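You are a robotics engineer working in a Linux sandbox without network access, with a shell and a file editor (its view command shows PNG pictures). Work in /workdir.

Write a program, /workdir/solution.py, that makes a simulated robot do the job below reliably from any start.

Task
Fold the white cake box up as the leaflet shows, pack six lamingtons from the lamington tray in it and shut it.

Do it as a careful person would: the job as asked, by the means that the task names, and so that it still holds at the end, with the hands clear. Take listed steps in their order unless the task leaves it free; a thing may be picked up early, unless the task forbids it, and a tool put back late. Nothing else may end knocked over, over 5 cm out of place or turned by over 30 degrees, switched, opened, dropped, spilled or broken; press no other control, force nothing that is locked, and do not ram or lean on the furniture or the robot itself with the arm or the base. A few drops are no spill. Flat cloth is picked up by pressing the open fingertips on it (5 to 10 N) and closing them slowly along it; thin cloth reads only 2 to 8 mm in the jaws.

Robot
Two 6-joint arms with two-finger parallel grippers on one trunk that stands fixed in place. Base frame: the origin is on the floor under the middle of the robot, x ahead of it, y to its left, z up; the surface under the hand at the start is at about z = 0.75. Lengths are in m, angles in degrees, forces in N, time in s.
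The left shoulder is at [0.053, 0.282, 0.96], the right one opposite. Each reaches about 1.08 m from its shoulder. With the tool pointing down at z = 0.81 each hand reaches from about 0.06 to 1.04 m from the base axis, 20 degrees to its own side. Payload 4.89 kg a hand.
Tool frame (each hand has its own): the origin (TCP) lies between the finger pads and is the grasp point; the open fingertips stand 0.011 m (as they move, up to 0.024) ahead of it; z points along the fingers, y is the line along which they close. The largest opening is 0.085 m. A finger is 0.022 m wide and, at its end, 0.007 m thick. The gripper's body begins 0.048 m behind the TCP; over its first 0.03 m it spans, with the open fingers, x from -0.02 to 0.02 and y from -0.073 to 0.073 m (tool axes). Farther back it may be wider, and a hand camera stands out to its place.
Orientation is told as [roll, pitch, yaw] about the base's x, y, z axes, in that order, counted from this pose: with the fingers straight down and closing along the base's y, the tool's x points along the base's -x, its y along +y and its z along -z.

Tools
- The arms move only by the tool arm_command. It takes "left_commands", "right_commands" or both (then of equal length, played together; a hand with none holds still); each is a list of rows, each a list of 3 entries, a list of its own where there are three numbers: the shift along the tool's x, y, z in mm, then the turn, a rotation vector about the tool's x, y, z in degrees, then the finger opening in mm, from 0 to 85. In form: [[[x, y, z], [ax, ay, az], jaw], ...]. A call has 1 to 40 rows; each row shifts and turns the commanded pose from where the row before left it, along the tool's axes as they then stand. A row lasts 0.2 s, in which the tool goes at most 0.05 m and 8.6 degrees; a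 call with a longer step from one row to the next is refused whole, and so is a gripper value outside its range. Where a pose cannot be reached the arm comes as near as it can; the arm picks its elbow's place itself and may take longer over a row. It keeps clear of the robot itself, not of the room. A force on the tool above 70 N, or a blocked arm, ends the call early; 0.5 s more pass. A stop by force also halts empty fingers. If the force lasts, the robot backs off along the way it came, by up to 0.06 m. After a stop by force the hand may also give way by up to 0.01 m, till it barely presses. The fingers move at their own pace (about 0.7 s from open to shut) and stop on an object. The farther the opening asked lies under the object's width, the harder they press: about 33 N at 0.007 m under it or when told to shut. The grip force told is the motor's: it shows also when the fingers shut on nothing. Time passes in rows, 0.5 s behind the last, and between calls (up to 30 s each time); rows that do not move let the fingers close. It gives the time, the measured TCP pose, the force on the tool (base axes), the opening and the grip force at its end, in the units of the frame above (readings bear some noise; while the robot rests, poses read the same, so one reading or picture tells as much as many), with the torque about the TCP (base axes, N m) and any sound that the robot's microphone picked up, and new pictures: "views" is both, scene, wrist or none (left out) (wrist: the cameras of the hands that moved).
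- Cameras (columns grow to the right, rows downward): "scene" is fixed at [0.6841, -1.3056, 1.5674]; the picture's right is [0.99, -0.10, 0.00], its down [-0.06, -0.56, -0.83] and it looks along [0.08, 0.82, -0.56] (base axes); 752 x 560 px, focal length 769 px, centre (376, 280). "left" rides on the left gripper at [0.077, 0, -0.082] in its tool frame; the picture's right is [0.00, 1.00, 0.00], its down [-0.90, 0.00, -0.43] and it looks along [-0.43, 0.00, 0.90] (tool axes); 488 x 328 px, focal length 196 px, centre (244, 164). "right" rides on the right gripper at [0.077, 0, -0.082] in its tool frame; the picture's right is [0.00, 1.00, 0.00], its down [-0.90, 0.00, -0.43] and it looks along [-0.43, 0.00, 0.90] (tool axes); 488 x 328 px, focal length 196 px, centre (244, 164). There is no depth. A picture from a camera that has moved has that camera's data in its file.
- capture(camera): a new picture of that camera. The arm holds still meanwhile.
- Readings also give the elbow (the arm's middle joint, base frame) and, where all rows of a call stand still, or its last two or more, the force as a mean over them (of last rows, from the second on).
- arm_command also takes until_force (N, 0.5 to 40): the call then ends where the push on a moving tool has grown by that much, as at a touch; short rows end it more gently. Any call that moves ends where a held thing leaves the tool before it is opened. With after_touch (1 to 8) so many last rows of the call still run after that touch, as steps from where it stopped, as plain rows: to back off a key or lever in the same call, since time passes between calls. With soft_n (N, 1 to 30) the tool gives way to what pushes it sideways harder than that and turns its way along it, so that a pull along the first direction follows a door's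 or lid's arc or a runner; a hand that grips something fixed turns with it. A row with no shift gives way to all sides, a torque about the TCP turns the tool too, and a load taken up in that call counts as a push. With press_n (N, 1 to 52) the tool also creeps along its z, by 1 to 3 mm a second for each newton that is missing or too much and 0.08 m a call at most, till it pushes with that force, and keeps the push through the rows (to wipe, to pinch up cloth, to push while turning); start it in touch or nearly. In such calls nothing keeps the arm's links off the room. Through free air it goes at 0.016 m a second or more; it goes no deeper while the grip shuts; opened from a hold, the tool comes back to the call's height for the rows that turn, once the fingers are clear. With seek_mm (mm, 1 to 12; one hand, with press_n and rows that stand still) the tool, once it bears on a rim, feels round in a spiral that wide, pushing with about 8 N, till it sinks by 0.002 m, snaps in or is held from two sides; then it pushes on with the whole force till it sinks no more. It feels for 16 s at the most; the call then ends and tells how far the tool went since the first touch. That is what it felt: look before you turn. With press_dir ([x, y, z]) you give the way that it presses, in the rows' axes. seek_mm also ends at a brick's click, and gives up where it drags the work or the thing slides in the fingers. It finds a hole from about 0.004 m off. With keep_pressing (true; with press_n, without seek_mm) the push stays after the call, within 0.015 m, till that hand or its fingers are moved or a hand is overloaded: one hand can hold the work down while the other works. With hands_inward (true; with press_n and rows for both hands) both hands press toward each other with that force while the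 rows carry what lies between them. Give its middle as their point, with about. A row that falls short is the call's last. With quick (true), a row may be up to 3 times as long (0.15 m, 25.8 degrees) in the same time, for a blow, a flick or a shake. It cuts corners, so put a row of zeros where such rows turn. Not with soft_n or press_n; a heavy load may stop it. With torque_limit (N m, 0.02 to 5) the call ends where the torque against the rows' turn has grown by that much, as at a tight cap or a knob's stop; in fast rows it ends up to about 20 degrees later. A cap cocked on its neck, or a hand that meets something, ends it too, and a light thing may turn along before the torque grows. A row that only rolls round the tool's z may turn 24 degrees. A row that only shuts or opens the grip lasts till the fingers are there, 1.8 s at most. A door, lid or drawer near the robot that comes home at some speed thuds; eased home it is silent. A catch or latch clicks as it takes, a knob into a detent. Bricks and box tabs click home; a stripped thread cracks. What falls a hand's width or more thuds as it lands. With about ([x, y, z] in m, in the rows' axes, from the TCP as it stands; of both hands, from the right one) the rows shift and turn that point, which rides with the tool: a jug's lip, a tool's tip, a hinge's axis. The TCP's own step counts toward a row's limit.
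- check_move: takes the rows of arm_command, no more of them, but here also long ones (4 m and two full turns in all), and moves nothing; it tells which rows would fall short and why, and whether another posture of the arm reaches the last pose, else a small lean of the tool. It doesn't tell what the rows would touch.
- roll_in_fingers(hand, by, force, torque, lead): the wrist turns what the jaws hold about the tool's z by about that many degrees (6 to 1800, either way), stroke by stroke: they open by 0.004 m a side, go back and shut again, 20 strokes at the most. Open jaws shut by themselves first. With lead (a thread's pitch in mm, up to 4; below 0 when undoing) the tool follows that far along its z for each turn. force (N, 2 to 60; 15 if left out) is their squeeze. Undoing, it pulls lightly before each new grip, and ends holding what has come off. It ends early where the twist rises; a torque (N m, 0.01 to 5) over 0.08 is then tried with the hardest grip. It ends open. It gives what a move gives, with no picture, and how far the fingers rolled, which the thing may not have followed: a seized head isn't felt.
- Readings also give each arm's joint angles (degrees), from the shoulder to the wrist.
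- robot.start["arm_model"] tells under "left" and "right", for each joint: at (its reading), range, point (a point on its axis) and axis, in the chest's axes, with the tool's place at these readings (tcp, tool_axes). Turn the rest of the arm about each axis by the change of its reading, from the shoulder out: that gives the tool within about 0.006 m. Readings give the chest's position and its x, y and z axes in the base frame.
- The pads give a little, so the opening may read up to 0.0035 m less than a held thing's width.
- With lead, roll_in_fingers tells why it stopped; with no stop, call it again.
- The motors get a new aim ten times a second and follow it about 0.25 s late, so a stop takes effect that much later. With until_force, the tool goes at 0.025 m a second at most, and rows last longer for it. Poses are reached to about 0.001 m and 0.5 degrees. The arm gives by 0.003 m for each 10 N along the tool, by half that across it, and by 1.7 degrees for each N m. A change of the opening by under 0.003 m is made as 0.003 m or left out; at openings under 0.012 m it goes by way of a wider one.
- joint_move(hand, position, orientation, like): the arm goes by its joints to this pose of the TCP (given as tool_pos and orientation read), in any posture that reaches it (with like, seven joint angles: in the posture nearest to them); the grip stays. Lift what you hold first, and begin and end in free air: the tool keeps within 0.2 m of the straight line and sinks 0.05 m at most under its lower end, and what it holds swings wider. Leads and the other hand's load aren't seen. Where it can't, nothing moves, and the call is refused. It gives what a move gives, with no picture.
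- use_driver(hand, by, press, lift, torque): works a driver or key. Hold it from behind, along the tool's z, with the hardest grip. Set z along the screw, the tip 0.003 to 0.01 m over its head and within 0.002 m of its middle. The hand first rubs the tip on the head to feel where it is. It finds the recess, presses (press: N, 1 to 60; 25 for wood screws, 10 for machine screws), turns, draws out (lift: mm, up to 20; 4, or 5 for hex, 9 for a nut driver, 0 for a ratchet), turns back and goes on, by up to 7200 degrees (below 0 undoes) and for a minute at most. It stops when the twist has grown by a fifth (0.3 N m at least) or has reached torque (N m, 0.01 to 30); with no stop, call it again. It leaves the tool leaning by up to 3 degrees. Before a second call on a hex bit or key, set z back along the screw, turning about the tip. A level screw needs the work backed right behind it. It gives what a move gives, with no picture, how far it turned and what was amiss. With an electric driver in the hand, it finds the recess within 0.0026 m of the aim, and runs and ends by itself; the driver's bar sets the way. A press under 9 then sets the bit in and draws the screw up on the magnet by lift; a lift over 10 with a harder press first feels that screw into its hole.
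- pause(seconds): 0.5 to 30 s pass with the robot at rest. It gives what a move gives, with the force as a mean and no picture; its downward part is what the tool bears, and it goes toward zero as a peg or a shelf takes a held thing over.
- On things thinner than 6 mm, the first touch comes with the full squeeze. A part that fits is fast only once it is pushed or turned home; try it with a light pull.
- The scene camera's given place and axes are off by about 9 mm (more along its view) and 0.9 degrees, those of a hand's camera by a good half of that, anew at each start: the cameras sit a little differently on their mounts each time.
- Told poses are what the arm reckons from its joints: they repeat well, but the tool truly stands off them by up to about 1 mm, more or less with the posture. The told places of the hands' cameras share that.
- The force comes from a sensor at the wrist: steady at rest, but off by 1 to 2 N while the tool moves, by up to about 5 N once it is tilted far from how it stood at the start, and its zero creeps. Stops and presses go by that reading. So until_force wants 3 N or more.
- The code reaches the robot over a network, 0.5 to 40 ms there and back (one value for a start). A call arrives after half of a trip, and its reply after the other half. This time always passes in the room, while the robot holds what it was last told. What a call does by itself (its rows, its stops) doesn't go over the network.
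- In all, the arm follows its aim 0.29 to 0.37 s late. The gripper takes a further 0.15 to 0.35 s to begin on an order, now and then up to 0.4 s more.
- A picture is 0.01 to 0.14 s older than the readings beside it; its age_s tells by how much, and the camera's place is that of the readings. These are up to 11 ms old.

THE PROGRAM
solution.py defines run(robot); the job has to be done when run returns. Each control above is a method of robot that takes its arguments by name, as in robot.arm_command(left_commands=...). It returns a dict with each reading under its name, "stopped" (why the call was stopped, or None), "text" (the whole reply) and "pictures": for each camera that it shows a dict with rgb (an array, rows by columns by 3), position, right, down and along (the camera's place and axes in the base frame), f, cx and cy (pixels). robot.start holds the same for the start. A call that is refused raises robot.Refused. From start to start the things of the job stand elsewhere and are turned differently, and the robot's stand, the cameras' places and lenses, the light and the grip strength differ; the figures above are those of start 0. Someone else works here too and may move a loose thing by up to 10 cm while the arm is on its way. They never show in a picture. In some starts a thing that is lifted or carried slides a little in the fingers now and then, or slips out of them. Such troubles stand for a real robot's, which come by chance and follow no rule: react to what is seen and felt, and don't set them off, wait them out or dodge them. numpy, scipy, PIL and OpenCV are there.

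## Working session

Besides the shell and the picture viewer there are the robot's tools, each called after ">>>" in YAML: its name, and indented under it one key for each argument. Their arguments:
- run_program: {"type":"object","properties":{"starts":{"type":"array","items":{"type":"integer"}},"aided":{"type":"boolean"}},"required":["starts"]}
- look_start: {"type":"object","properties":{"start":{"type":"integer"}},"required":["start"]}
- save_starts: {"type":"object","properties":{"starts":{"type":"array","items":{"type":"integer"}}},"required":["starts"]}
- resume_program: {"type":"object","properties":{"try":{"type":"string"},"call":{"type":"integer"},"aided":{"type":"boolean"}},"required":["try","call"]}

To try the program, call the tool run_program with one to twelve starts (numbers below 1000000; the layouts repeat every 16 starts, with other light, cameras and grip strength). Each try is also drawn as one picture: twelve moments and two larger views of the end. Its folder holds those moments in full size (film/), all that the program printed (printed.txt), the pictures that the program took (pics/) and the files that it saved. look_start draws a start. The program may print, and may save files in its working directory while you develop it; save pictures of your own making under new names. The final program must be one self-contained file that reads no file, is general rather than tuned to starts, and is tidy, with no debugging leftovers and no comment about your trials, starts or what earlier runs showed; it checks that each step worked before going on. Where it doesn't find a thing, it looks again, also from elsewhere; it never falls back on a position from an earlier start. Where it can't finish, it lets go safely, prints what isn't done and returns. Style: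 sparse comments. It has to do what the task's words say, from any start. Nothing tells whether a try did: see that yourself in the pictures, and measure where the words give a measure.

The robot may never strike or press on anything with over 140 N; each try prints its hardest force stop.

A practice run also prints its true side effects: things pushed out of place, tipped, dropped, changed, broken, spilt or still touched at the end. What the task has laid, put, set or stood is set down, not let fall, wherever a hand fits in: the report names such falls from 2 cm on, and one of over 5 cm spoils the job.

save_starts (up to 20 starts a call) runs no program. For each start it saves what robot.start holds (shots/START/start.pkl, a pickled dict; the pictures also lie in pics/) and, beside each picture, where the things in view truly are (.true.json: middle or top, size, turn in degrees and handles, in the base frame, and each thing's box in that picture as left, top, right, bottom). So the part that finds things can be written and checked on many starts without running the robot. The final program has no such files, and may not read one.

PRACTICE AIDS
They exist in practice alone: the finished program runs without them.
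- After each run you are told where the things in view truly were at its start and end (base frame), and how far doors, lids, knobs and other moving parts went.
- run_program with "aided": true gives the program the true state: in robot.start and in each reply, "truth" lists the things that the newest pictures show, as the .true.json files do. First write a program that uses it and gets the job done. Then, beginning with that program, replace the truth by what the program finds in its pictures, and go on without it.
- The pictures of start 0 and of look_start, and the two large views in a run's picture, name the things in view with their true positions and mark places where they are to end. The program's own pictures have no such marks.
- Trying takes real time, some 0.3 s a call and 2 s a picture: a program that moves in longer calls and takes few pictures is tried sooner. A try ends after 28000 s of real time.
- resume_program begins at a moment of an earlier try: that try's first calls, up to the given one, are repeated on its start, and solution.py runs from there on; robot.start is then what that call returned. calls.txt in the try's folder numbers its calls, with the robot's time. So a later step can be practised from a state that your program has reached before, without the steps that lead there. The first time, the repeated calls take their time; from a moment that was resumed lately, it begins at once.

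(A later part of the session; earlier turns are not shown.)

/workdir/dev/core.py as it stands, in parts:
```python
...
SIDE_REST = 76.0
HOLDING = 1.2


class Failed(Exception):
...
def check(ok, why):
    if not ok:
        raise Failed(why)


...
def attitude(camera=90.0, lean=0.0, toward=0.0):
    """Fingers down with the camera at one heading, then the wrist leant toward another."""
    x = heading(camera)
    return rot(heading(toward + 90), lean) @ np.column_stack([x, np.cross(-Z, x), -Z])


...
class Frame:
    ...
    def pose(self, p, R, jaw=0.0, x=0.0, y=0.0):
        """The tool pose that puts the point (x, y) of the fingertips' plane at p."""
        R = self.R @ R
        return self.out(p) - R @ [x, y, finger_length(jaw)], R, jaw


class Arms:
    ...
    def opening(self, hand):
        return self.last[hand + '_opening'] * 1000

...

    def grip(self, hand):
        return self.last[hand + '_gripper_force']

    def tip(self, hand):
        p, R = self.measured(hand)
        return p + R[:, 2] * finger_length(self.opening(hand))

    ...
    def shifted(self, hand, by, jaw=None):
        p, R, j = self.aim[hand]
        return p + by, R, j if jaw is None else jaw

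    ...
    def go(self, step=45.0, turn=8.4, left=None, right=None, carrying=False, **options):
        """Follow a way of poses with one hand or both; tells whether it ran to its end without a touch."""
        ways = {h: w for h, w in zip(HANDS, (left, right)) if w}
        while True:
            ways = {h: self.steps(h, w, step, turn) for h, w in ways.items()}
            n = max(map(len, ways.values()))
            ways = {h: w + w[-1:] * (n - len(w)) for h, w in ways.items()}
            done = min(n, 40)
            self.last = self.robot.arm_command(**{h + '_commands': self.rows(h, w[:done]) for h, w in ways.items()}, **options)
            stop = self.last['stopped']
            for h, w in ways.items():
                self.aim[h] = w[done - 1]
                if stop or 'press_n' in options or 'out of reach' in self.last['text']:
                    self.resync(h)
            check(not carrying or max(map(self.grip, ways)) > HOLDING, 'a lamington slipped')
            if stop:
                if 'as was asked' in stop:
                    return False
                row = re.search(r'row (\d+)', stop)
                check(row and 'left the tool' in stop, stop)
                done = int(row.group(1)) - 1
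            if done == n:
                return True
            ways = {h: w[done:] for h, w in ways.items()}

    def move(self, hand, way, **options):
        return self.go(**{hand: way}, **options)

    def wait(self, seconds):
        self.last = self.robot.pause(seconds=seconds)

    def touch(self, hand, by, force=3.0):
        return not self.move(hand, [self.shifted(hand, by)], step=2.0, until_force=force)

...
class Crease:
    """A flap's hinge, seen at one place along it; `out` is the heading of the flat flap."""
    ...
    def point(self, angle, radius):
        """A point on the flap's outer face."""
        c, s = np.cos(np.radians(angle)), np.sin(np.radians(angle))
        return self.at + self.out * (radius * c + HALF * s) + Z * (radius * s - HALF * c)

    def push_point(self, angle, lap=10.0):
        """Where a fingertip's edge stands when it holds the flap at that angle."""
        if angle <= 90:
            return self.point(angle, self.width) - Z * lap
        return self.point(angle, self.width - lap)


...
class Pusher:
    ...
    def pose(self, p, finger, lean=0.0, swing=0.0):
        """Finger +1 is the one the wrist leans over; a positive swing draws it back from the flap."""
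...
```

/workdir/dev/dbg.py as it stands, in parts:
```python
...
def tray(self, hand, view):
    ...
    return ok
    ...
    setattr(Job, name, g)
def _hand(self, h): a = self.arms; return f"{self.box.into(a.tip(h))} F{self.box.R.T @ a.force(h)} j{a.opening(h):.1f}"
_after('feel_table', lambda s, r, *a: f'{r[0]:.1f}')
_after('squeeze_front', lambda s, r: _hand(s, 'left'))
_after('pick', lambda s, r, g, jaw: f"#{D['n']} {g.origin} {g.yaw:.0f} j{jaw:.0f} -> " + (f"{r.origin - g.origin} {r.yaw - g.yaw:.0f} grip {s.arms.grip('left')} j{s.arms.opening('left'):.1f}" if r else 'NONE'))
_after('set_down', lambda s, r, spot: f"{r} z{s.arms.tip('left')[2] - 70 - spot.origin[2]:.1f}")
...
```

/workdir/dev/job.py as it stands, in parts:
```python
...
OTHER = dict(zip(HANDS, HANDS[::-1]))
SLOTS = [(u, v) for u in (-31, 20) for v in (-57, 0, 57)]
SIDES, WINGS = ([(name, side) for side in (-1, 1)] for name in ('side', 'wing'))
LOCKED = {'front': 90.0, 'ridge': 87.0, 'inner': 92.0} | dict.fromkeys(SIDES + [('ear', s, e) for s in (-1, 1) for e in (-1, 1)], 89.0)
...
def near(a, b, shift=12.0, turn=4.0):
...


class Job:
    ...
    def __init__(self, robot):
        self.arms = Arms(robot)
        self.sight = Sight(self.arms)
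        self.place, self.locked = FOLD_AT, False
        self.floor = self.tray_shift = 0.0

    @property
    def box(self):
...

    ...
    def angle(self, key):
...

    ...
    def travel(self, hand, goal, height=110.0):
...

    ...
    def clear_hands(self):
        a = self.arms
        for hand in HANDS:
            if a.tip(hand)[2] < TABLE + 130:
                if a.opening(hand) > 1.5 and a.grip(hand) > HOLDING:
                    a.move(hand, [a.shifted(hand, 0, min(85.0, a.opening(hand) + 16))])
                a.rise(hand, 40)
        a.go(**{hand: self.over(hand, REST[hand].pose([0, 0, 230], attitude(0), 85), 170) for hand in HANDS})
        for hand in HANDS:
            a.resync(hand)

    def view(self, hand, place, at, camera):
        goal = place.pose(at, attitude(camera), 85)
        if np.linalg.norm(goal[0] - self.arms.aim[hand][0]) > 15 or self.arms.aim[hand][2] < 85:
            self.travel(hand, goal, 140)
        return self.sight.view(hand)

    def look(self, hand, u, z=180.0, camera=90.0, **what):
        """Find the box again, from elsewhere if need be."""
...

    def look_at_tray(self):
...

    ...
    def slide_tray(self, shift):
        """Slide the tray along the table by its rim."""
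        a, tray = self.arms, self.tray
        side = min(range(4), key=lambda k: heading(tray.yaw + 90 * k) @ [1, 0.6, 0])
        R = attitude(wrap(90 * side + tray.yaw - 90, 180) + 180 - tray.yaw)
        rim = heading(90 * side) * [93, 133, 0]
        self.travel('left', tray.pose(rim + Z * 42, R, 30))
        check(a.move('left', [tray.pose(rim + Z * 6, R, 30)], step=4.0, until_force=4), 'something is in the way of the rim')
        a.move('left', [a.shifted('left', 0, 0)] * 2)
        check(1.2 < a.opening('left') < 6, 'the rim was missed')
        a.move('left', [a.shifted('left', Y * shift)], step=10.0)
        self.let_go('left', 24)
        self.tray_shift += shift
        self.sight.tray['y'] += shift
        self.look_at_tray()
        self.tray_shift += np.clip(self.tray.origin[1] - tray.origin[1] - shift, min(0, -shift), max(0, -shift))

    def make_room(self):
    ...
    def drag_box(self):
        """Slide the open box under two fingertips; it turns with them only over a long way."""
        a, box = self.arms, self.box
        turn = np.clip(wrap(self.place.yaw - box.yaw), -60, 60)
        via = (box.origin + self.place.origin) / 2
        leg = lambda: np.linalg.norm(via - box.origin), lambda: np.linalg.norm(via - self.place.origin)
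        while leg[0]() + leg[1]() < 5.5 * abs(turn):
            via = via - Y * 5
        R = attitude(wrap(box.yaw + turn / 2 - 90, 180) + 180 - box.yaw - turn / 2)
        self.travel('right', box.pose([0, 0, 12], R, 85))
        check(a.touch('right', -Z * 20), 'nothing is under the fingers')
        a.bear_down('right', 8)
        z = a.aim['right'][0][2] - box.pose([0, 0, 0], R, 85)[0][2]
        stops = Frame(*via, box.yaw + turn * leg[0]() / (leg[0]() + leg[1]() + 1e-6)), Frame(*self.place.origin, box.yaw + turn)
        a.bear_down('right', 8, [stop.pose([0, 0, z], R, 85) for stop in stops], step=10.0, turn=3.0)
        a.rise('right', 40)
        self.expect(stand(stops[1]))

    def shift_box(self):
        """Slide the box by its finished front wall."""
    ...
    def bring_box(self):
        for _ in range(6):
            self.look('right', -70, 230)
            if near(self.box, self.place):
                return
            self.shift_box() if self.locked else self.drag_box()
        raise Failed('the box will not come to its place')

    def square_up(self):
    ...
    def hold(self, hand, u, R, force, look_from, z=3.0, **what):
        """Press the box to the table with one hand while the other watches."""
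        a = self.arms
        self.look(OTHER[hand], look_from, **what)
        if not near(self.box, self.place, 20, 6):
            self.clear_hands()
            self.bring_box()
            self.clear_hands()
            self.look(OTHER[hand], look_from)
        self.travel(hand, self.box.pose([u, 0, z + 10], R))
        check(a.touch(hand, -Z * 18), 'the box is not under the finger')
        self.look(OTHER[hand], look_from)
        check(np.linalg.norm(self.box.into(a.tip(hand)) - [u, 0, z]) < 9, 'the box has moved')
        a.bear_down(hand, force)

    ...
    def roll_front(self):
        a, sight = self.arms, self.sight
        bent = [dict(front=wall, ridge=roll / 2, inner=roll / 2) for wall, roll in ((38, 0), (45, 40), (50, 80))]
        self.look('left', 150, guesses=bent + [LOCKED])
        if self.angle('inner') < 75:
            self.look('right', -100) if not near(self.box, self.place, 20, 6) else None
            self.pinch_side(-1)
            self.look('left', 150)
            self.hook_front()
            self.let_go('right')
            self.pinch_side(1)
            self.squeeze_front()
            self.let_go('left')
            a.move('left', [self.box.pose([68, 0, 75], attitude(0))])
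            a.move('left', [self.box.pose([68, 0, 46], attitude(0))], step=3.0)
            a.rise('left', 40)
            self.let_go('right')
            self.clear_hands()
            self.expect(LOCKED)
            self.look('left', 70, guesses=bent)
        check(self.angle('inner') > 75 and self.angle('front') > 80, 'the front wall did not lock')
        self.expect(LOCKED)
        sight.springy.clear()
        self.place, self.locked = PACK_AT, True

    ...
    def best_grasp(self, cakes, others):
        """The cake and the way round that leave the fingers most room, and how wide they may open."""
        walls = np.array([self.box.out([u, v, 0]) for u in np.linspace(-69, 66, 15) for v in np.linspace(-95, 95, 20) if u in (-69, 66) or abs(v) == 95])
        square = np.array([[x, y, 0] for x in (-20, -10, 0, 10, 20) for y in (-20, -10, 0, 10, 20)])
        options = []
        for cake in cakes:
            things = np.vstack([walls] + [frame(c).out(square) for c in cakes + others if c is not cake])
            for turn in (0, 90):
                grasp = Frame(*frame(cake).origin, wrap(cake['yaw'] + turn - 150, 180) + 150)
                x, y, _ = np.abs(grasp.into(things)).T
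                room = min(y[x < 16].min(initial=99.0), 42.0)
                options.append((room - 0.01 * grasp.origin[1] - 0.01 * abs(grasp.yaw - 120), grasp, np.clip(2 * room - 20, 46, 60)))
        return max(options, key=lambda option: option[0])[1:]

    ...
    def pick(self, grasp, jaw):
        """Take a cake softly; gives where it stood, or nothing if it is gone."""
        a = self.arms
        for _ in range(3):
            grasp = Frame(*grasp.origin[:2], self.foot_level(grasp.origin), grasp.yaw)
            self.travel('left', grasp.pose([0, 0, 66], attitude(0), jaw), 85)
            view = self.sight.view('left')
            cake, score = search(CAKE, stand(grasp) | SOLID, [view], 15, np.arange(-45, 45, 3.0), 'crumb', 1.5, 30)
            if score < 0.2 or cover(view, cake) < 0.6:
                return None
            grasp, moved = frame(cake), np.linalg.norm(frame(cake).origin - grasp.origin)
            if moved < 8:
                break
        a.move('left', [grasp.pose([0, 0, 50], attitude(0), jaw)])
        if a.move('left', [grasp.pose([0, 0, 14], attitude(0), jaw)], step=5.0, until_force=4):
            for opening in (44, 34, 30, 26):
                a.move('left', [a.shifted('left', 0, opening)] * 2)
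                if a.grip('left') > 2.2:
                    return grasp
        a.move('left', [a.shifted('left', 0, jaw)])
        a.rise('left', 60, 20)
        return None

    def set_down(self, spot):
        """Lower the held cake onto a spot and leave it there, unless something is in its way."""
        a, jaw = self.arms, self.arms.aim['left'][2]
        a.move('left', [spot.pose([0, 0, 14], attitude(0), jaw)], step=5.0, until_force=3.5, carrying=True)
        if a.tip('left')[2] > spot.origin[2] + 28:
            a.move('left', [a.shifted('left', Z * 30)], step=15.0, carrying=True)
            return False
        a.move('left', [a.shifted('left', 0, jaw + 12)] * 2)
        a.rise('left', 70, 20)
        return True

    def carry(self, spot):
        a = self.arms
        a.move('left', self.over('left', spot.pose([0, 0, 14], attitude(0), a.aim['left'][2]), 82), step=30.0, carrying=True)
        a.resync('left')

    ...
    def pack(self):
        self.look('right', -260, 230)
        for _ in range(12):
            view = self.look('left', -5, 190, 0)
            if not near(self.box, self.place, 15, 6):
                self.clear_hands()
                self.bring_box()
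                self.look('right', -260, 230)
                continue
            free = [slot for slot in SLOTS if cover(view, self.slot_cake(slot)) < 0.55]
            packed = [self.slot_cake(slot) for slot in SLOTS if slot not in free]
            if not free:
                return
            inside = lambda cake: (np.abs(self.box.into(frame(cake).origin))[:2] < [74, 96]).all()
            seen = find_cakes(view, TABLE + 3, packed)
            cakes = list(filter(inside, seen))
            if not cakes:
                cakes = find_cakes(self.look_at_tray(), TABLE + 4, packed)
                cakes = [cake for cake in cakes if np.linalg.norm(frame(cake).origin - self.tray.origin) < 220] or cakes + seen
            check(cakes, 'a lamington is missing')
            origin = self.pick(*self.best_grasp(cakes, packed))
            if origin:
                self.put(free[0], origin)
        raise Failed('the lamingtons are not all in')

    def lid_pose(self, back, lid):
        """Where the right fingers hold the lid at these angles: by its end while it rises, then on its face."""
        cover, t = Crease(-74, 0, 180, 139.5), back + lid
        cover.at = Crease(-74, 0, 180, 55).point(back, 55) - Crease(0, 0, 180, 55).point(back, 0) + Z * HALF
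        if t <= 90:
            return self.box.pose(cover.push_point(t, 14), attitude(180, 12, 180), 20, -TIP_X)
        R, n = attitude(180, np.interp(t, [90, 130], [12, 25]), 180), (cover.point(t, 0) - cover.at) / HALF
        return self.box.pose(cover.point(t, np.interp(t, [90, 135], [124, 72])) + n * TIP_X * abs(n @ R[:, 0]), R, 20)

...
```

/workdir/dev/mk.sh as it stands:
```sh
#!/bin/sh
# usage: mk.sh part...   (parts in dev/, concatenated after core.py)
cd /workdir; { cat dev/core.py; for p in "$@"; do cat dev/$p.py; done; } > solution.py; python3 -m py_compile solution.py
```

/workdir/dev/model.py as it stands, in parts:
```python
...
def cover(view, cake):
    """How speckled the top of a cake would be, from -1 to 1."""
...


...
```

```bash
cd /workdir
python3 - <<'EOF'
import re
p='dev/core.py'; s=open(p).read()
s=s.replace("HOLDING = 1.2\n","")
s=s.replace('''    def grip(self, hand):
        return self.last[hand + '_gripper_force']
''','''    def holds(self, hand):
        """A soft grip barely stands out from the reading's noise, so a low reading is repeated."""
        for _ in range(2):
            if self.last[hand + '_gripper_force'] > 0.5:
                return True
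            self.wait(0.5)
        return self.last[hand + '_gripper_force'] > 0.5
''')
s=s.replace("check(not carrying or max(map(self.grip, ways)) > HOLDING, 'a lamington slipped')\n            if stop:","check(not carrying or any(map(self.holds, ways)), 'a lamington slipped')\n            if stop:")
open(p,'w').write(s)

p='dev/job.py'; s=open(p).read()
s=s.replace('''        self.floor = self.tray_shift = 0.0
''','''        self.floor = self.tray_shift = 0.0
        self.missed = []
''')
s=s.replace('''                if a.opening(hand) > 1.5 and a.grip(hand) > HOLDING:
                    a.move(hand, [a.shifted(hand, 0, min(85.0, a.opening(hand) + 16))])
''','''                if a.opening(hand) > 1.5 and a.last[hand + '_gripper_force'] > 0.5:
                    a.touch(hand, Z * min(0.0, TABLE + 10 - a.tip(hand)[2]))
                    a.move(hand, [a.shifted(hand, 0, min(85.0, a.opening(hand) + 16))])
''')
s=s.replace('''        self.tray_shift += shift
        self.sight.tray['y'] += shift
        self.look_at_tray()
        self.tray_shift += np.clip(self.tray.origin[1] - tray.origin[1] - shift, min(0, -shift), max(0, -shift))
''','''        self.sight.tray['y'] += shift
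        self.look_at_tray()
        self.tray_shift += np.clip(self.tray.origin[1] - tray.origin[1], *sorted((0.0, shift)))
''')
s=s.replace('''        via = (box.origin + self.place.origin) / 2
        leg = lambda: np.linalg.norm(via - box.origin), lambda: np.linalg.norm(via - self.place.origin)
        while leg[0]() + leg[1]() < 5.5 * abs(turn):
            via = via - Y * 5
''','''        ends = np.array([box.origin, self.place.origin])
        via = ends.mean(axis=0)
        while (legs := np.linalg.norm(via - ends, axis=1)).sum() < 5.5 * abs(turn):
            via = via - Y * 5
''')
s=s.replace("box.yaw + turn * leg[0]() / (leg[0]() + leg[1]() + 1e-6))","box.yaw + turn * legs[0] / (legs.sum() + 1e-6))")
s=s.replace('''            self.shift_box() if self.locked else self.drag_box()
        raise Failed('the box will not come to its place')
''','''            if self.locked:
                self.shift_box()
            else:
                self.drag_box()
        raise Failed('the box will not come to its place')

    def locate(self, hand, u, *where, **what):
        """Look at the box, and fetch it first if it is not at its place."""
        view = self.look(hand, u, *where, **what)
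        if near(self.box, self.place, 18, 6):
            return view
        self.clear_hands()
        self.bring_box()
        self.clear_hands()
        return self.look(hand, u, *where)
''')
s=s.replace('''        self.look(OTHER[hand], look_from, **what)
        if not near(self.box, self.place, 20, 6):
            self.clear_hands()
            self.bring_box()
            self.clear_hands()
            self.look(OTHER[hand], look_from)
''','''        self.locate(OTHER[hand], look_from, **what)
''')
s=s.replace('''        self.look('left', 150, guesses=bent + [LOCKED])
        if self.angle('inner') < 75:
            self.look('right', -100) if not near(self.box, self.place, 20, 6) else None
''','''        self.locate('left', 150, guesses=bent + [LOCKED])
        if self.angle('inner') < 75:
''')
s=s.replace('''                options.append((room - 0.01 * grasp.origin[1] - 0.01 * abs(grasp.yaw - 120), grasp, np.clip(2 * room - 20, 46, 60)))
''','''                misses = sum(near(grasp, missed, 20, 30) for missed in self.missed)
                merit = room - 15 * misses - 0.01 * grasp.origin[1] - 0.01 * abs(grasp.yaw - 120)
                options.append((merit, grasp, np.clip(2 * room - 20, 46, 60)))
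''')
s=s.replace('''            for opening in (44, 34, 30, 26):
                a.move('left', [a.shifted('left', 0, opening)] * 2)
                if a.grip('left') > 2.2:
                    return grasp
        a.move('left', [a.shifted('left', 0, jaw)])
''','''            a.move('left', [a.shifted('left', 0, SOFT_GRIP)] * 3)
            a.wait(0.5)
            if a.holds('left'):
                return grasp
        self.missed.append(grasp)
        a.move('left', [a.shifted('left', 0, jaw)])
''')
s=s.replace("SLOTS = [","SOFT_GRIP = 36.0\nSLOTS = [")
s=s.replace("        a, jaw = self.arms, self.arms.aim['left'][2]\n        a.move('left', [spot.pose([0, 0, 14], attitude(0), jaw)]","        a = self.arms\n        a.move('left', [spot.pose([0, 0, 14], attitude(0), SOFT_GRIP)]")
s=s.replace("a.shifted('left', 0, jaw + 12)","a.shifted('left', 0, 47)")
s=s.replace("attitude(0), a.aim['left'][2]), 82)","attitude(0), SOFT_GRIP), 82)")
s=s.replace('''        self.look('right', -260, 230)
        for _ in range(12):
            view = self.look('left', -5, 190, 0)
            if not near(self.box, self.place, 15, 6):
                self.clear_hands()
                self.bring_box()
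                self.look('right', -260, 230)
                continue
''','''        for _ in range(12):
            view = self.locate('left', -5, 190, 0)
''')
s=s.replace('''            check(cakes, 'a lamington is missing')
''','''            check(cakes, 'a lamington is missing')
            self.visit('right', self.box, [-245, 0, 230], 90)
''')
s=s.replace('''    def view(self, hand, place, at, camera):
        goal = place.pose(at, attitude(camera), 85)
        if np.linalg.norm(goal[0] - self.arms.aim[hand][0]) > 15 or self.arms.aim[hand][2] < 85:
            self.travel(hand, goal, 140)
        return self.sight.view(hand)
''','''    def visit(self, hand, place, at, camera):
        goal = place.pose(at, attitude(camera), 85)
        if np.linalg.norm(goal[0] - self.arms.aim[hand][0]) > 15 or self.arms.aim[hand][2] < 85:
            self.travel(hand, goal, 140)

    def view(self, hand, place, at, camera):
        self.visit(hand, place, at, camera)
        return self.sight.view(hand)
''')
s=s.replace('''        cover, t = Crease(-74, 0, 180, 139.5), back + lid
        cover.at =''','''        hinge, t = Crease(-74, 0, 180, 139.5), back + lid
        hinge.at =''')
s=s.replace("cover.push_point(t, 14)","hinge.push_point(t, 14)").replace("(cover.point(t, 0) - cover.at)","(hinge.point(t, 0) - hinge.at)").replace("self.box.pose(cover.point(t,","self.box.pose(hinge.point(t,")
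open(p,'w').write(s)
p='dev/dbg.py'; s=open(p).read()
s=s.replace("s.arms.grip('left')","s.arms.last['left_gripper_force']")
open(p,'w').write(s)
EOF
grep -n "\.grip(\|HOLDING" dev/core.py dev/job.py dev/dbg.py; python3 --version; dev/mk.sh model job dbg && echo ok
```

```text
Python 3.13.15
ok
```

```bash
cd /workdir; sed -i "s/self.visit('right', self.box, \[-245, 0, 230\], 90)/self.visit('right', self.box, [-260, 15, 230], 90)/" dev/job.py; dev/mk.sh model job dbg
```

```text
(no output)
```

>>> run_program:
  starts: [1,2,4,7]
  aided: true

```text
start 1: the program ran to its end; ended at 200 s after 115 calls; force stops 0; side effects: none; picture: runs/049_start1/film.png
truly, at the start (base frame, m): white cake box middle [0.702, -0.242, 0.751], turned 151.0 degrees; lamington middle [0.732, 0.129, 0.769], turned -86.0 degrees; white cake box inside top [0.701, -0.243, 0.753], turned 151.0 degrees; lamington middle [0.808, 0.205, 0.769], turned -84.0 degrees; lamington middle [0.656, 0.206, 0.769], turned -87.0 degrees; lamington middle [0.808, 0.129, 0.769], turned -93.0 degrees; lamington middle [0.656, 0.13, 0.769], turned -95.0 degrees; lamington middle [0.732, 0.205, 0.769], turned -92.0 degrees; white cake box back wall middle [0.653, -0.33, 0.751], turned to -0.0 degrees (shut 90.0, open 0.0); white cake box left back ear middle [0.761, -0.39, 0.751], turned to 0.0 degrees (shut 90.0, open 0.0); white cake box right back ear middle [0.545, -0.268, 0.751], turned to 0.0 degrees (shut 90.0, open 0.0); white cake box lid middle [0.605, -0.415, 0.751], turned to -0.0 degrees (shut 90.0, open 0.0); white cake box left side middle [0.811, -0.302, 0.751], turned to -0.0 degrees (shut 90.0, open 0.0); white cake box right side middle [0.594, -0.181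, 0.751], turned to -0.0 degrees (shut 90.0, open 0.0); white cake box front wall middle [0.752, -0.153, 0.751], turned to -0.0 degrees (shut 90.0, open 0.0); white cake box left lid wing middle [0.702, -0.473, 0.751], turned to 0.0 degrees (shut 90.0, open 0.0)
truly, at the end (base frame, m): white cake box middle [0.711, -0.198, 0.752], turned 178.0 degrees; lamington middle [0.732, 0.129, 0.769], turned -86.0 degrees; white cake box inside top [0.711, -0.2, 0.753], turned 178.0 degrees; lamington middle [0.808, 0.205, 0.769], turned -84.0 degrees; lamington middle [0.656, 0.206, 0.769], turned -87.0 degrees; lamington middle [0.808, 0.129, 0.769], turned -93.0 degrees; lamington middle [0.656, 0.13, 0.769], turned -95.0 degrees; lamington middle [0.732, 0.205, 0.769], turned -92.0 degrees; white cake box right lid wing middle [0.592, -0.396, 0.752], turned to 0.0 degrees (shut 90.0, open 0.0); white cake box lid flap middle [0.703, -0.488, 0.751], turned to 0.0 degrees (shut 90.0, open 0.0); white cake box lid middle [0.705, -0.396, 0.751], turned to -0.0 degrees (shut 90.0, open 0.0); lamington tray middle [0.732, 0.167, 0.756], turned -90.0 degrees; white cake box right back ear middle [0.606, -0.295, 0.778], turned to -0.0 degrees (shut 90.0, open 0.0); white cake box back wall middle [0.708, -0.3, 0.752], turned to -0.0 degrees (shut 90.0, open 0.0); white cake box left lid wing middle [0.818, -0.403, 0.752], turned to 0.0 degrees (shut 90.0, open 0.0); white cake box left back ear middle [0.81, -0.301, 0.778], turned to -1.3 degrees (shut 90.0, open 0.0)
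truly, parts that move: white cake box back wall turns from 90 (shut) to 0 (open) degrees: -0 at the start, -0 to -0 on the way, -0 at the end; white cake box left back ear turns from 90 (shut) to 0 (open) degrees: 0 at the start, -2.1 to 0 on the way, -1.3 at the end; white cake box right back ear turns from 90 (shut) to 0 (open) degrees: 0 at the start, 0 to 0 on the way, -0 at the end; white cake box lid turns from 90 (shut) to 0 (open) degrees: -0 at the start, -0 to -0 on the way, -0 at the end; white cake box left side turns from 90 (shut) to 0 (open) degrees: -0 at the start, -0 to 135.5 on the way, 79.4 at the end; white cake box right side turns from 90 (shut) to 0 (open) degrees: -0 at the start, -0 to 134.1 on the way, 78.6 at the end; white cake box front wall turns from 90 (shut) to 0 (open) degrees: -0 at the start, -0 to -0 on the way, 0 at the end; white cake box left lid wing turns from 90 (shut) to 0 (open) degrees: 0 at the start, 0 to 0 on the way, 0 at the end
== find_things
== make_room
4s #4 tray 742 172 89.9 sh0.92 ([0.732, 0.167, 0.756], -90.0)
== square_up
7s #5 r box 701 -247 60.5 sh0.90 err[-1.5 -5.2 -0.5]
20s #6 r box 711 -216 74.6 sh0.94 err[ 0.  -5.1 -0.4]
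32s #7 r box 711 -208 81.9 sh0.95 err[ 0.4 -5.6 -0.1]
44s #8 r box 712 -205 85.7 sh0.92 err[ 1.  -5.5 -0.3]
54s #9 r box 711 -203 87.6 sh0.91 err[ 0.6 -5.4 -0.4]
  61s TXT right hand out of reach, approached as far as the arm can: row 12 (row 12: joint 6 at its end (1 is at the shoulder); short by 0.0
mount right [  2.5   1.7 -10.    0.    0.5   0.2]
mount left [-2.5 -6.9  2.7  0.1  0.6  0.1]
== fold_sides
90s #18 r box 710 -199 87.6 sh0.91 err[ 0.2 -1.2 -0.4] s-=0/0 s+=0/0
96s #19 r box 710 -199 87.6 sh0.91 err[ 0.4 -1.2 -0.4]
  103s feel_table -0.2
  127s feel_table -0.5
148s #20 r box 713 -200 87.9 sh0.90 err[ 0.9 -0.6 -0.1] s-=-1/79 s+=78/79
folding the sides: a side did not stay folded
== fold_sides
156s #21 r box 712 -199 88.1 sh0.84 err[ 0.6 -0.8  0.1] s-=80/79 s+=79/79
162s #22 r box 712 -199 88.0 sh0.86 err[ 1.1 -0.9  0. ] s-=80/79 s+=78/79
164s #23 r box 712 -199 88.0 sh0.89 err[ 1.  -1.2 -0. ] s-=-2/79 s+=78/79
folding the sides: a side did not stay folded
== fold_sides
170s #24 r box 712 -199 88.1 sh0.83 err[ 0.5 -1.   0.1] s-=79/79 s+=79/79
178s #25 r box 712 -199 88.1 sh0.85 err[ 0.9 -1.2  0.1] s-=79/79 s+=78/79
179s #26 r box 712 -199 88.0 sh0.87 err[ 0.9 -1.1  0. ] s-=-1/79 s+=78/79
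folding the sides: a side did not stay folded
== fold_sides
187s #27 r box 712 -199 88.1 sh0.83 err[ 1.  -0.9  0.1] s-=79/79 s+=78/79
194s #28 r box 712 -199 88.1 sh0.89 err[ 0.8 -0.9  0.1] s-=79/79 s+=79/79
195s #29 r box 713 -199 88.0 sh0.88 err[ 1.5 -1.3  0. ] s-=-1/79 s+=78/79
folding the sides: a side did not stay folded
Not done: folding the sides, folding the back ears, folding the front ears, raising the front wall, locking the front wall, folding the lid flaps, raising the back wall, packing, shutting the lid, putting the tray back

start 2: the program ran to its end; ended at 721 s after 387 calls; force stops 0; side effects: none; picture: runs/049_start2/film.png
truly, at the start (base frame, m): white cake box middle [0.761, -0.157, 0.751], turned 157.0 degrees; lamington middle [0.832, 0.275, 0.769], turned -28.0 degrees; white cake box inside top [0.76, -0.159, 0.753], turned 157.0 degrees; lamington middle [0.769, 0.137, 0.769], turned -30.0 degrees; lamington middle [0.7, 0.169, 0.769], turned -22.0 degrees; lamington middle [0.8, 0.206, 0.769], turned -21.0 degrees; lamington middle [0.731, 0.238, 0.769], turned -27.0 degrees; lamington middle [0.763, 0.307, 0.769], turned -19.0 degrees; white cake box right side middle [0.647, -0.108, 0.751], turned to 0.0 degrees (shut 90.0, open 0.0); white cake box right back ear middle [0.607, -0.2, 0.751], turned to 0.0 degrees (shut 90.0, open 0.0); white cake box right front ear middle [0.686, -0.016, 0.751], turned to -0.0 degrees (shut 90.0, open 0.0); white cake box back wall middle [0.72, -0.251, 0.751], turned to -0.0 degrees (shut 90.0, open 0.0); white cake box right lid wing middle [0.577, -0.298, 0.751], turned to 0.0 degrees (shut 90.0, open 0.0); white cake box front wall middle [0.801, -0.064, 0.751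], turned to -0.0 degrees (shut 90.0, open 0.0); white cake box wall top middle [0.813, -0.036, 0.751], turned to -0.0 degrees (shut 90.0, open 0.0); white cake box lid middle [0.682, -0.34, 0.751], turned to 0.0 degrees (shut 90.0, open 0.0)
truly, at the end (base frame, m): white cake box middle [0.709, -0.084, 0.751], turned -180.0 degrees; lamington middle [0.765, -0.12, 0.768], turned -90.0 degrees; white cake box inside top [0.709, -0.086, 0.753], turned -180.0 degrees; lamington middle [0.709, -0.115, 0.768], turned -89.0 degrees; lamington middle [0.652, -0.117, 0.768], turned -89.0 degrees; lamington middle [0.764, -0.067, 0.768], turned -90.0 degrees; lamington middle [0.709, -0.066, 0.768], turned -89.0 degrees; lamington middle [0.651, -0.069, 0.768], turned 1.0 degrees; lamington tray middle [0.766, 0.222, 0.756], turned -25.0 degrees; white cake box wall top middle [0.708, -0.013, 0.807], turned to 85.7 degrees (shut 90.0, open 0.0); white cake box front wall middle [0.708, -0.01, 0.779], turned to 89.5 degrees (shut 90.0, open 0.0); white cake box inner wall middle [0.708, -0.017, 0.78], turned to 93.5 degrees (shut 90.0, open 0.0); white cake box lid flap middle [0.708, -0.021, 0.783], turned to 90.0 degrees (shut 90.0, open 0.0); white cake box right lid wing middle [0.618, -0.087, 0.786], turned to 94.5 degrees (shut 90.0, open 0.0); white cake box lid middle [0.709, -0.089, 0.806], turned to 90.2 degrees (shut 90.0, open 0.0); white cake box right side middle [0.612, -0.085, 0.779], turned to 89.7 degrees (shut 90.0, open 0.0)
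truly, parts that move: white cake box right side turns from 90 (shut) to 0 (open) degrees: 0 at the start, 0 to 134.6 on the way, 89.7 at the end; white cake box right back ear turns from 90 (shut) to 0 (open) degrees: 0 at the start, -0.6 to 154.7 on the way, 89.6 at the end; white cake box right front ear turns from 90 (shut) to 0 (open) degrees: -0 at the start, -0.7 to 149.9 on the way, 89.6 at the end; white cake box back wall turns from 90 (shut) to 0 (open) degrees: -0 at the start, -0 to 90.4 on the way, 89.9 at the end; white cake box right lid wing turns from 90 (shut) to 0 (open) degrees: 0 at the start, 0 to 161.4 on the way, 94.5 at the end; white cake box front wall turns from 90 (shut) to 0 (open) degrees: -0 at the start, -1.3 to 90.5 on the way, 89.5 at the end; white cake box wall top turns from 90 (shut) to 0 (open) degrees: -0 at the start, -0 to 97 on the way, 85.7 at the end; white cake box lid turns from 90 (shut) to 0 (open) degrees: 0 at the start, -1.2 to 90.2 on the way, 90.2 at the end
0.8
  411s feel_table -0.7
431s #37 r box 709 -84 90.1 sh0.83 err[-0.7  1.9  0.1] w-=94/96 w+=94/95
  438s feel_table -0.7
  439s force r [-327.1    1.4   -0.3] F[-16.2   1.5   0.9] j20.3
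452s #38 r box 710 -84 90.2 sh0.78 err[0.  2.3 0.2] flap=59/59
== raise_back
460s #39 r box 709 -82 89.8 sh0.59 err[-0.5  2.8 -0.2] back=0/-0
467s #40 r box 708 -82 90.0 sh0.63 err[-0.9  2.8 -0. ]
489s #41 r box 710 -82 89.8 sh0.70 err[ 0.5  2.5 -0.2] back=21 lid=4
== pack
498s #42 l box 709 -88 90.2 sh0.65 err[-1.2 -2.7  0.2] back=20 lid=4
  516s pick #44 [767.2 139.2 754. ] 145 j60 -> [ 0.  -1.5  0. ] 3 grip 2.3 j36.8
519s #45 r box 710 -83 89.6 sh0.87 err[ 0.4  1.5 -0.4] back=19/26 lid=7
  525s set_down True z14.4
527s #46 l box 709 -86 90.2 sh0.64 err[-1.5 -0.7  0.2] back=20 lid=2
  539s pick #48 [700.5 170.  754. ] 160 j60 -> [-1.5  0.   0. ] 0 grip 2.2 j36.8
543s #49 r box 710 -82 89.7 sh0.83 err[ 0.3  3.  -0.3] back=19/26 lid=6
  549s set_down True z15.7
551s #50 l box 709 -86 90.2 sh0.63 err[-1.3 -1.   0.2] back=20 lid=2
  563s pick #52 [799.2 207.3 754. ] 155 j60 -> [0. 0. 0.] 6 grip 2.3 j36.8
567s #53 r box 709 -83 90.1 sh0.87 err[-0.8  1.6  0.1] back=20/26 lid=6
  574s set_down True z14.4
575s #54 l box 708 -86 90.3 sh0.65 err[-0.8 -0.9  0.3] back=20 lid=2
  588s pick #56 [731.3 239.9 754. ] 155 j60 -> [-1.5  0.   0. ] -6 grip 1.9 j36.8
592s #57 r box 710 -83 89.7 sh0.86 err[ 0.8  2.1 -0.3] back=20 lid=6
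  598s set_down True z16.0
600s #58 l box 708 -87 90.3 sh0.66 err[-1.  -1.5  0.3] back=20 lid=2
  613s pick #60 [831.9 276.5 754. ] 150 j60 -> [-1.5  0.   0. ] 0 grip 2.0 j37.1
617s #61 r box 710 -83 89.7 sh0.80 err[ 0.7  2.  -0.3] back=20 lid=6
  624s set_down True z15.0
626s #62 l box 708 -87 90.3 sh0.64 err[-1.  -1.7  0.3] back=20 lid=2
  642s pick #64 [763.3 308.  754. ] 75 j60 -> [0.  1.5 0. ] -6 grip 3.1 j35.1
646s #65 r box 708 -84 90.1 sh0.81 err[-0.6  1.2  0.1] back=21 lid=5
  653s set_down True z15.8
655s #66 l box 707 -86 90.5 sh0.64 err[-1.1 -1.2  0.5] back=20 lid=3
== shut
662s #67 r box 708 -82 89.9 sh0.79 err[-0.   3.4 -0.1] back=22 flap=59 lid=6
666s #68 r box 708 -83 90.1 sh0.73 err[0.1 2.3 0.1] back=22/26 lid=3/-1
672s #69 r box 708 -83 90.1 sh0.76 err[0.1 2.3 0.1] back=22 lid=3
  693s force r [-4.3  1.1 73.6] F[-2.3 -2.8  4.7] j20.3
702s #70 r box 709 -81 90.2 sh0.80 err[0.5 3.4 0.2] back=88 flap=90/90 lid=93/90
714s #71 r box 710 -81 90.1 sh0.76 err[0.5 3.3 0.1] back=87 flap=90/90 lid=98/90
== return_tray
The box is folded, packed and shut.

start 4: the program ran to its end; ended at 732 s after 391 calls; force stops 0; side effects: none; picture: runs/049_start4/film.png
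truly, at the start (base frame, m): white cake box middle [0.719, -0.228, 0.751], turned -174.0 degrees; lamington middle [0.721, 0.114, 0.769], turned -10.0 degrees; white cake box inside top [0.719, -0.23, 0.753], turned -174.0 degrees; lamington middle [0.797, 0.104, 0.769], turned -4.0 degrees; lamington middle [0.787, 0.029, 0.769], turned -13.0 degrees; lamington middle [0.807, 0.18, 0.769], turned -11.0 degrees; lamington middle [0.731, 0.19, 0.769], turned -2.0 degrees; lamington middle [0.711, 0.039, 0.769], turned -5.0 degrees; white cake box back wall middle [0.729, -0.329, 0.751], turned to -0.0 degrees (shut 90.0, open 0.0); white cake box right back ear middle [0.605, -0.34, 0.751], turned to 0.0 degrees (shut 90.0, open 0.0); white cake box right side middle [0.595, -0.241, 0.751], turned to 0.0 degrees (shut 90.0, open 0.0); white cake box lid middle [0.739, -0.425, 0.751], turned to 0.0 degrees (shut 90.0, open 0.0); white cake box right lid wing middle [0.627, -0.44, 0.751], turned to 0.0 degrees (shut 90.0, open 0.0); white cake box left back ear middle [0.852, -0.315, 0.751], turned to 0.0 degrees (shut 90.0, open 0.0); white cake box front wall middle [0.708, -0.127, 0.751], turned to -0.0 degrees (shut 90.0, open 0.0); white cake box right front ear middle [0.585, -0.141, 0.751], turned to -0.0 degrees (shut 90.0, open 0.0)
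truly, at the end (base frame, m): lamington tray middle [0.764, 0.108, 0.756], turned -10.0 degrees; white cake box back wall middle [0.71, -0.211, 0.779], turned to 90.0 degrees (shut 90.0, open 0.0); white cake box wall top middle [0.708, -0.066, 0.807], turned to 85.8 degrees (shut 90.0, open 0.0); white cake box front wall middle [0.708, -0.063, 0.779], turned to 89.5 degrees (shut 90.0, open 0.0); white cake box inner wall middle [0.708, -0.07, 0.78], turned to 93.4 degrees (shut 90.0, open 0.0); white cake box lid middle [0.709, -0.142, 0.804], turned to 92.2 degrees (shut 90.0, open 0.0); white cake box right lid wing middle [0.619, -0.141, 0.783], turned to 94.4 degrees (shut 90.0, open 0.0); white cake box right side middle [0.612, -0.138, 0.779], turned to 89.5 degrees (shut 90.0, open 0.0); white cake box left side middle [0.806, -0.136, 0.779], turned to 89.4 degrees (shut 90.0, open 0.0)
truly, parts that move: white cake box back wall turns from 90 (shut) to 0 (open) degrees: -0 at the start, -0 to 90.4 on the way, 90 at the end; white cake box right back ear turns from 90 (shut) to 0 (open) degrees: 0 at the start, -0.5 to 154.7 on the way, 89.6 at the end; white cake box right side turns from 90 (shut) to 0 (open) degrees: 0 at the start, 0 to 134.5 on the way, 89.5 at the end; white cake box lid turns from 90 (shut) to 0 (open) degrees: 0 at the start, -1.1 to 92.2 on the way, 92.2 at the end; white cake box right lid wing turns from 90 (shut) to 0 (open) degrees: 0 at the start, 0 to 161.4 on the way, 94.4 at the end; white cake box left back ear turns from 90 (shut) to 0 (open) degrees: 0 at the start, -0.9 to 150.7 on the way, 89.6 at the end; white cake box front wall turns from 90 (shut) to 0 (open) degrees: -0 at the start, -1.3 to 90.5 on the way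, 89.5 at the end; white cake box right front ear turns from 90 (shut) to 0 (open) degrees: -0 at the start, -0.6 to 151.2 on the way, 89.6 at the end
sh0.81 err[-0.8 -0.3  0.6] flap=59/59
== raise_back
438s #38 r box 709 -85 90.2 sh0.71 err[-0.1 -0.4  0.2] back=0/-0
445s #39 r box 709 -86 90.3 sh0.76 err[-0.4 -0.9  0.3]
467s #40 r box 710 -85 90.4 sh0.74 err[ 0.8 -0.4  0.4] back=22 lid=3
== pack
476s #41 l box 709 -89 90.0 sh0.71 err[-0.2 -2.5  0. ] back=20 lid=3
  492s pick #43 [787.4  93.1 754. ] 80 j60 -> [3. 0. 0.] -3 grip 2.5 j37.2
494s #44 r box 710 -87 90.1 sh0.79 err[ 1.2 -0.9  0.1] back=20/25 lid=6
  501s set_down True z16.0
503s #45 l box 709 -88 90.0 sh0.65 err[-0.3 -2.3 -0. ] back=21 lid=2
  516s pick #47 [714.9 103.9 754. ] 90 j60 -> [0.  1.5 0. ] 0 grip 2.3 j37.2
519s #48 r box 710 -86 90.0 sh0.77 err[ 1.4 -0.3 -0. ] back=20/25 lid=6
  526s set_down True z15.9
527s #49 l box 709 -88 90.0 sh0.67 err[-0.3 -1.8  0. ] back=20 lid=2
  541s pick #51 [799.7 168.6 754. ] 85 j60 -> [0. 0. 0.] 0 grip 2.5 j37.2
544s #52 r box 709 -87 90.6 sh0.74 err[-0.4 -1.1  0.6] back=19/25 lid=7
  551s set_down True z15.2
553s #53 l box 708 -88 90.1 sh0.67 err[-1.1 -2.2  0.1] back=21 lid=2
  566s pick #55 [725.4 179.9 754. ] 75 j60 -> [1.5 0.  0. ] 6 grip 2.5 j37.2
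570s #56 r box 709 -87 90.1 sh0.76 err[ 0.3 -1.2  0.1] back=21 lid=5
  576s set_down True z14.9
578s #57 l box 708 -88 90.1 sh0.67 err[-1.1 -2.2  0.1] back=21 lid=2
  591s pick #59 [811.5 242.1 754. ] 75 j60 -> [1.5 1.5 0. ] 0 grip 2.6 j37.2
595s #60 r box 709 -87 90.2 sh0.74 err[ 0.2 -1.   0.2] back=20 lid=6
  602s set_down True z16.2
603s #61 l box 708 -88 90.1 sh0.67 err[-1.2 -2.5  0.1] back=21 lid=3
  617s pick #63 [736.1 254.7 754. ] 90 j60 -> [0.  1.5 0. ] -9 grip 2.4 j37.2
621s #64 r box 709 -87 90.3 sh0.72 err[-0.4 -1.2  0.3] back=20 lid=6
  627s set_down True z15.2
629s #65 l box 707 -88 90.2 sh0.69 err[-0.9 -2.1  0.2] back=21 lid=3
== shut
635s #66 r box 709 -84 90.4 sh0.85 err[0.8 1.7 0.4] back=23 flap=59 lid=4
638s #67 r box 708 -87 90.5 sh0.77 err[ 0.4 -0.5  0.5] back=22/25 lid=3/-1
644s #68 r box 708 -86 90.5 sh0.78 err[ 0.4 -0.2  0.5] back=22 lid=3
  667s force r [-4.8 -2.  74.4] F[-4.  -1.3  6.9] j20.0
676s #69 r box 711 -83 90.8 sh0.80 err[ 1.8  1.2 -0.2] back=88 flap=90/88 lid=93/92
697s #70 r box 711 -136 90.9 sh0.77 err[ 2.2  1.4 -0.1] back=87/90 flap=90/88 lid=97/92
709s #71 r box 711 -136 90.9 sh0.77 err[ 2.2  1.5 -0.1] back=87/90 flap=90/88 lid=102/92
== return_tray
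714s #72 tray 762 173 170.1 sh0.81 ([0.762, 0.174, 0.756], -9.0)
730s #73 tray 764 107 169.3 sh0.80 ([0.764, 0.108, 0.756], -10.0)
The box is folded, packed and shut.

start 7: the program ran to its end; ended at 748 s after 405 calls; force stops 0; side effects: none; picture: runs/049_start7/film.png
truly, at the start (base frame, m): white cake box middle [0.809, -0.172, 0.751], turned 174.0 degrees; lamington middle [0.735, 0.191, 0.769], turned -85.0 degrees; white cake box inside top [0.809, -0.174, 0.753], turned 174.0 degrees; lamington middle [0.811, 0.194, 0.769], turned -90.0 degrees; lamington middle [0.887, 0.197, 0.769], turned -82.0 degrees; lamington middle [0.738, 0.115, 0.769], turned -93.0 degrees; lamington middle [0.89, 0.121, 0.769], turned -91.0 degrees; lamington middle [0.814, 0.118, 0.769], turned -84.0 degrees; white cake box right side middle [0.685, -0.159, 0.751], turned to -0.0 degrees (shut 90.0, open 0.0); white cake box right back ear middle [0.675, -0.258, 0.751], turned to 0.0 degrees (shut 90.0, open 0.0); white cake box right front ear middle [0.696, -0.059, 0.751], turned to -0.0 degrees (shut 90.0, open 0.0); white cake box right lid wing middle [0.675, -0.36, 0.751], turned to 0.0 degrees (shut 90.0, open 0.0); white cake box back wall middle [0.798, -0.273, 0.751], turned to -0.0 degrees (shut 90.0, open 0.0); white cake box lid middle [0.788, -0.369, 0.751], turned to 0.0 degrees (shut 90.0, open 0.0); white cake box front wall middle [0.82, -0.071, 0.751], turned to -0.0 degrees (shut 90.0, open 0.0); white cake box wall top middle [0.823, -0.04, 0.751], turned to -0.0 degrees (shut 90.0, open 0.0)
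truly, at the end (base frame, m): white cake box middle [0.708, -0.084, 0.751], turned -179.0 degrees; lamington middle [0.766, -0.118, 0.768], turned -90.0 degrees; white cake box inside top [0.708, -0.086, 0.753], turned -179.0 degrees; lamington middle [0.709, -0.117, 0.768], turned -89.0 degrees; lamington middle [0.651, -0.119, 0.768], turned -89.0 degrees; lamington middle [0.765, -0.069, 0.768], turned -89.0 degrees; lamington middle [0.708, -0.068, 0.768], turned -90.0 degrees; lamington middle [0.651, -0.068, 0.768], turned -90.0 degrees; lamington tray middle [0.813, 0.156, 0.756], turned -88.0 degrees; white cake box wall top middle [0.708, -0.013, 0.807], turned to 86.1 degrees (shut 90.0, open 0.0); white cake box front wall middle [0.707, -0.01, 0.779], turned to 89.5 degrees (shut 90.0, open 0.0); white cake box lid flap middle [0.708, -0.021, 0.782], turned to 88.9 degrees (shut 90.0, open 0.0); white cake box right lid wing middle [0.618, -0.088, 0.785], turned to 94.2 degrees (shut 90.0, open 0.0); white cake box right back ear middle [0.642, -0.156, 0.779], turned to 89.6 degrees (shut 90.0, open 0.0); white cake box lid middle [0.709, -0.09, 0.806], turned to 91.2 degrees (shut 90.0, open 0.0); white cake box right side middle [0.612, -0.085, 0.779], turned to 89.7 degrees (shut 90.0, open 0.0)
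truly, parts that move: white cake box right side turns from 90 (shut) to 0 (open) degrees: -0 at the start, -1.6 to 133.9 on the way, 89.7 at the end; white cake box right back ear turns from 90 (shut) to 0 (open) degrees: 0 at the start, 0 to 153.1 on the way, 89.6 at the end; white cake box right front ear turns from 90 (shut) to 0 (open) degrees: -0 at the start, -0 to 148.2 on the way, 89.6 at the end; white cake box right lid wing turns from 90 (shut) to 0 (open) degrees: 0 at the start, -3.9 to 161.2 on the way, 94.2 at the end; white cake box back wall turns from 90 (shut) to 0 (open) degrees: -0 at the start, -0.2 to 90.4 on the way, 89.3 at the end; white cake box lid turns from 90 (shut) to 0 (open) degrees: 0 at the start, -1.3 to 91.2 on the way, 91.2 at the end; white cake box front wall turns from 90 (shut) to 0 (open) degrees: -0 at the start, -1.2 to 90.5 on the way, 89.5 at the end; white cake box wall top turns from 90 (shut) to 0 (open) degrees: -0 at the start, -0 to 97.2 on the way, 86.1 at the end
/1 flap=0/0
432s #38 r box 708 -86 90.6 sh0.89 err[-1.2 -1.4  0.6]
  441s feel_table 0.6
459s #39 r box 709 -87 91.1 sh0.86 err[-0.1 -0.7  0.1] w-=94/95 w+=94/94
  466s feel_table -0.2
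480s #40 r box 709 -85 91.3 sh0.82 err[-0.5  0.5  0.3] flap=59/60
== raise_back
488s #41 r box 709 -86 90.7 sh0.65 err[ 1.8  0.5 -0.3] back=0/-0
494s #42 r box 709 -86 90.7 sh0.66 err[ 1.7  0.5 -0.3]
516s #43 r box 710 -85 90.6 sh0.72 err[ 1.8  0.6 -0.4] back=20 lid=5
== pack
525s #44 l box 708 -87 90.5 sh0.65 err[-0.1 -1.2 -0.5] back=21 lid=2
  540s pick #46 [812.7 119.7 754. ] 100 j60 -> [1.5 0.  0. ] -6 grip 2.1 j37.2
543s #47 r box 710 -87 90.5 sh0.78 err[ 2.1 -0.7 -0.5] back=18/25 lid=9
  549s set_down True z16.2
551s #48 l box 708 -86 90.5 sh0.67 err[-0.2 -0.5 -0.5] back=21 lid=2
  564s pick #50 [740.1 114.7 754. ] 85 j60 -> [0.  1.5 0. ] 0 grip 1.9 j36.7
568s #51 r box 710 -85 90.6 sh0.78 err[ 1.7  1.  -0.4] back=18/25 lid=7
  574s set_down True z15.4
576s #52 l box 708 -87 90.5 sh0.66 err[ 0.3 -1.  -0.5] back=22 lid=2
  591s pick #54 [890.6 122.2 754. ] 90 j60 -> [0.  1.5 0. ] 0 grip 1.8 j37.2
595s #55 r box 709 -87 90.9 sh0.77 err[ 0.8 -1.  -0.1] back=17/25 lid=10
  602s set_down True z15.4
605s #56 l box 708 -87 90.4 sh0.67 err[-0.3 -0.8 -0.6] back=22 lid=2
  618s pick #58 [737.2 191.  754. ] 95 j60 -> [-1.5  1.5  0. ] 0 grip 2.1 j36.7
622s #59 r box 710 -87 90.6 sh0.77 err[ 1.6 -1.3 -0.4] back=18 lid=9
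  629s set_down True z16.3
631s #60 l box 708 -86 90.5 sh0.66 err[-0.4 -0.5 -0.5] back=22 lid=2
  645s pick #62 [886.3 197.6 754. ] 95 j60 -> [1.5 1.5 0. ] 0 grip 1.9 j36.7
648s #63 r box 710 -87 90.5 sh0.71 err[ 1.9 -1.  -0.5] back=17 lid=10
  655s set_down True z15.0
656s #64 l box 708 -87 90.4 sh0.65 err[-0.1 -1.3 -0.6] back=22 lid=2
  670s pick #66 [810.4 193.9 754. ] 90 j60 -> [1.5 1.5 0. ] 0 grip 1.9 j37.2
674s #67 r box 709 -87 90.7 sh0.73 err[ 1.4 -1.5 -0.3] back=18 lid=9
  680s set_down True z16.3
682s #68 l box 707 -87 90.6 sh0.65 err[-0.7 -1.2 -0.4] back=22 lid=1
== shut
688s #69 r box 711 -84 90.4 sh0.80 err[ 2.8  1.9 -0.6] back=22 flap=59 lid=5
692s #70 r box 710 -86 90.5 sh0.69 err[ 1.9  0.  -0.5] back=21/26 lid=4/-1
698s #71 r box 710 -86 90.6 sh0.74 err[ 1.7 -0.1 -0.4] back=20 lid=5
  721s force r [-5.3 -0.5 75.2] F[-2.8  0.5  7.6] j19.9
729s #72 r box 713 -82 90.9 sh0.79 err[ 4.6  1.9 -0.1] back=87 flap=90/89 lid=93/91
741s #73 r box 712 -82 91.0 sh0.75 err[4.1 2.1 0. ] back=87 flap=90/89 lid=98/91
== return_tray
The box is folded, packed and shut.
```

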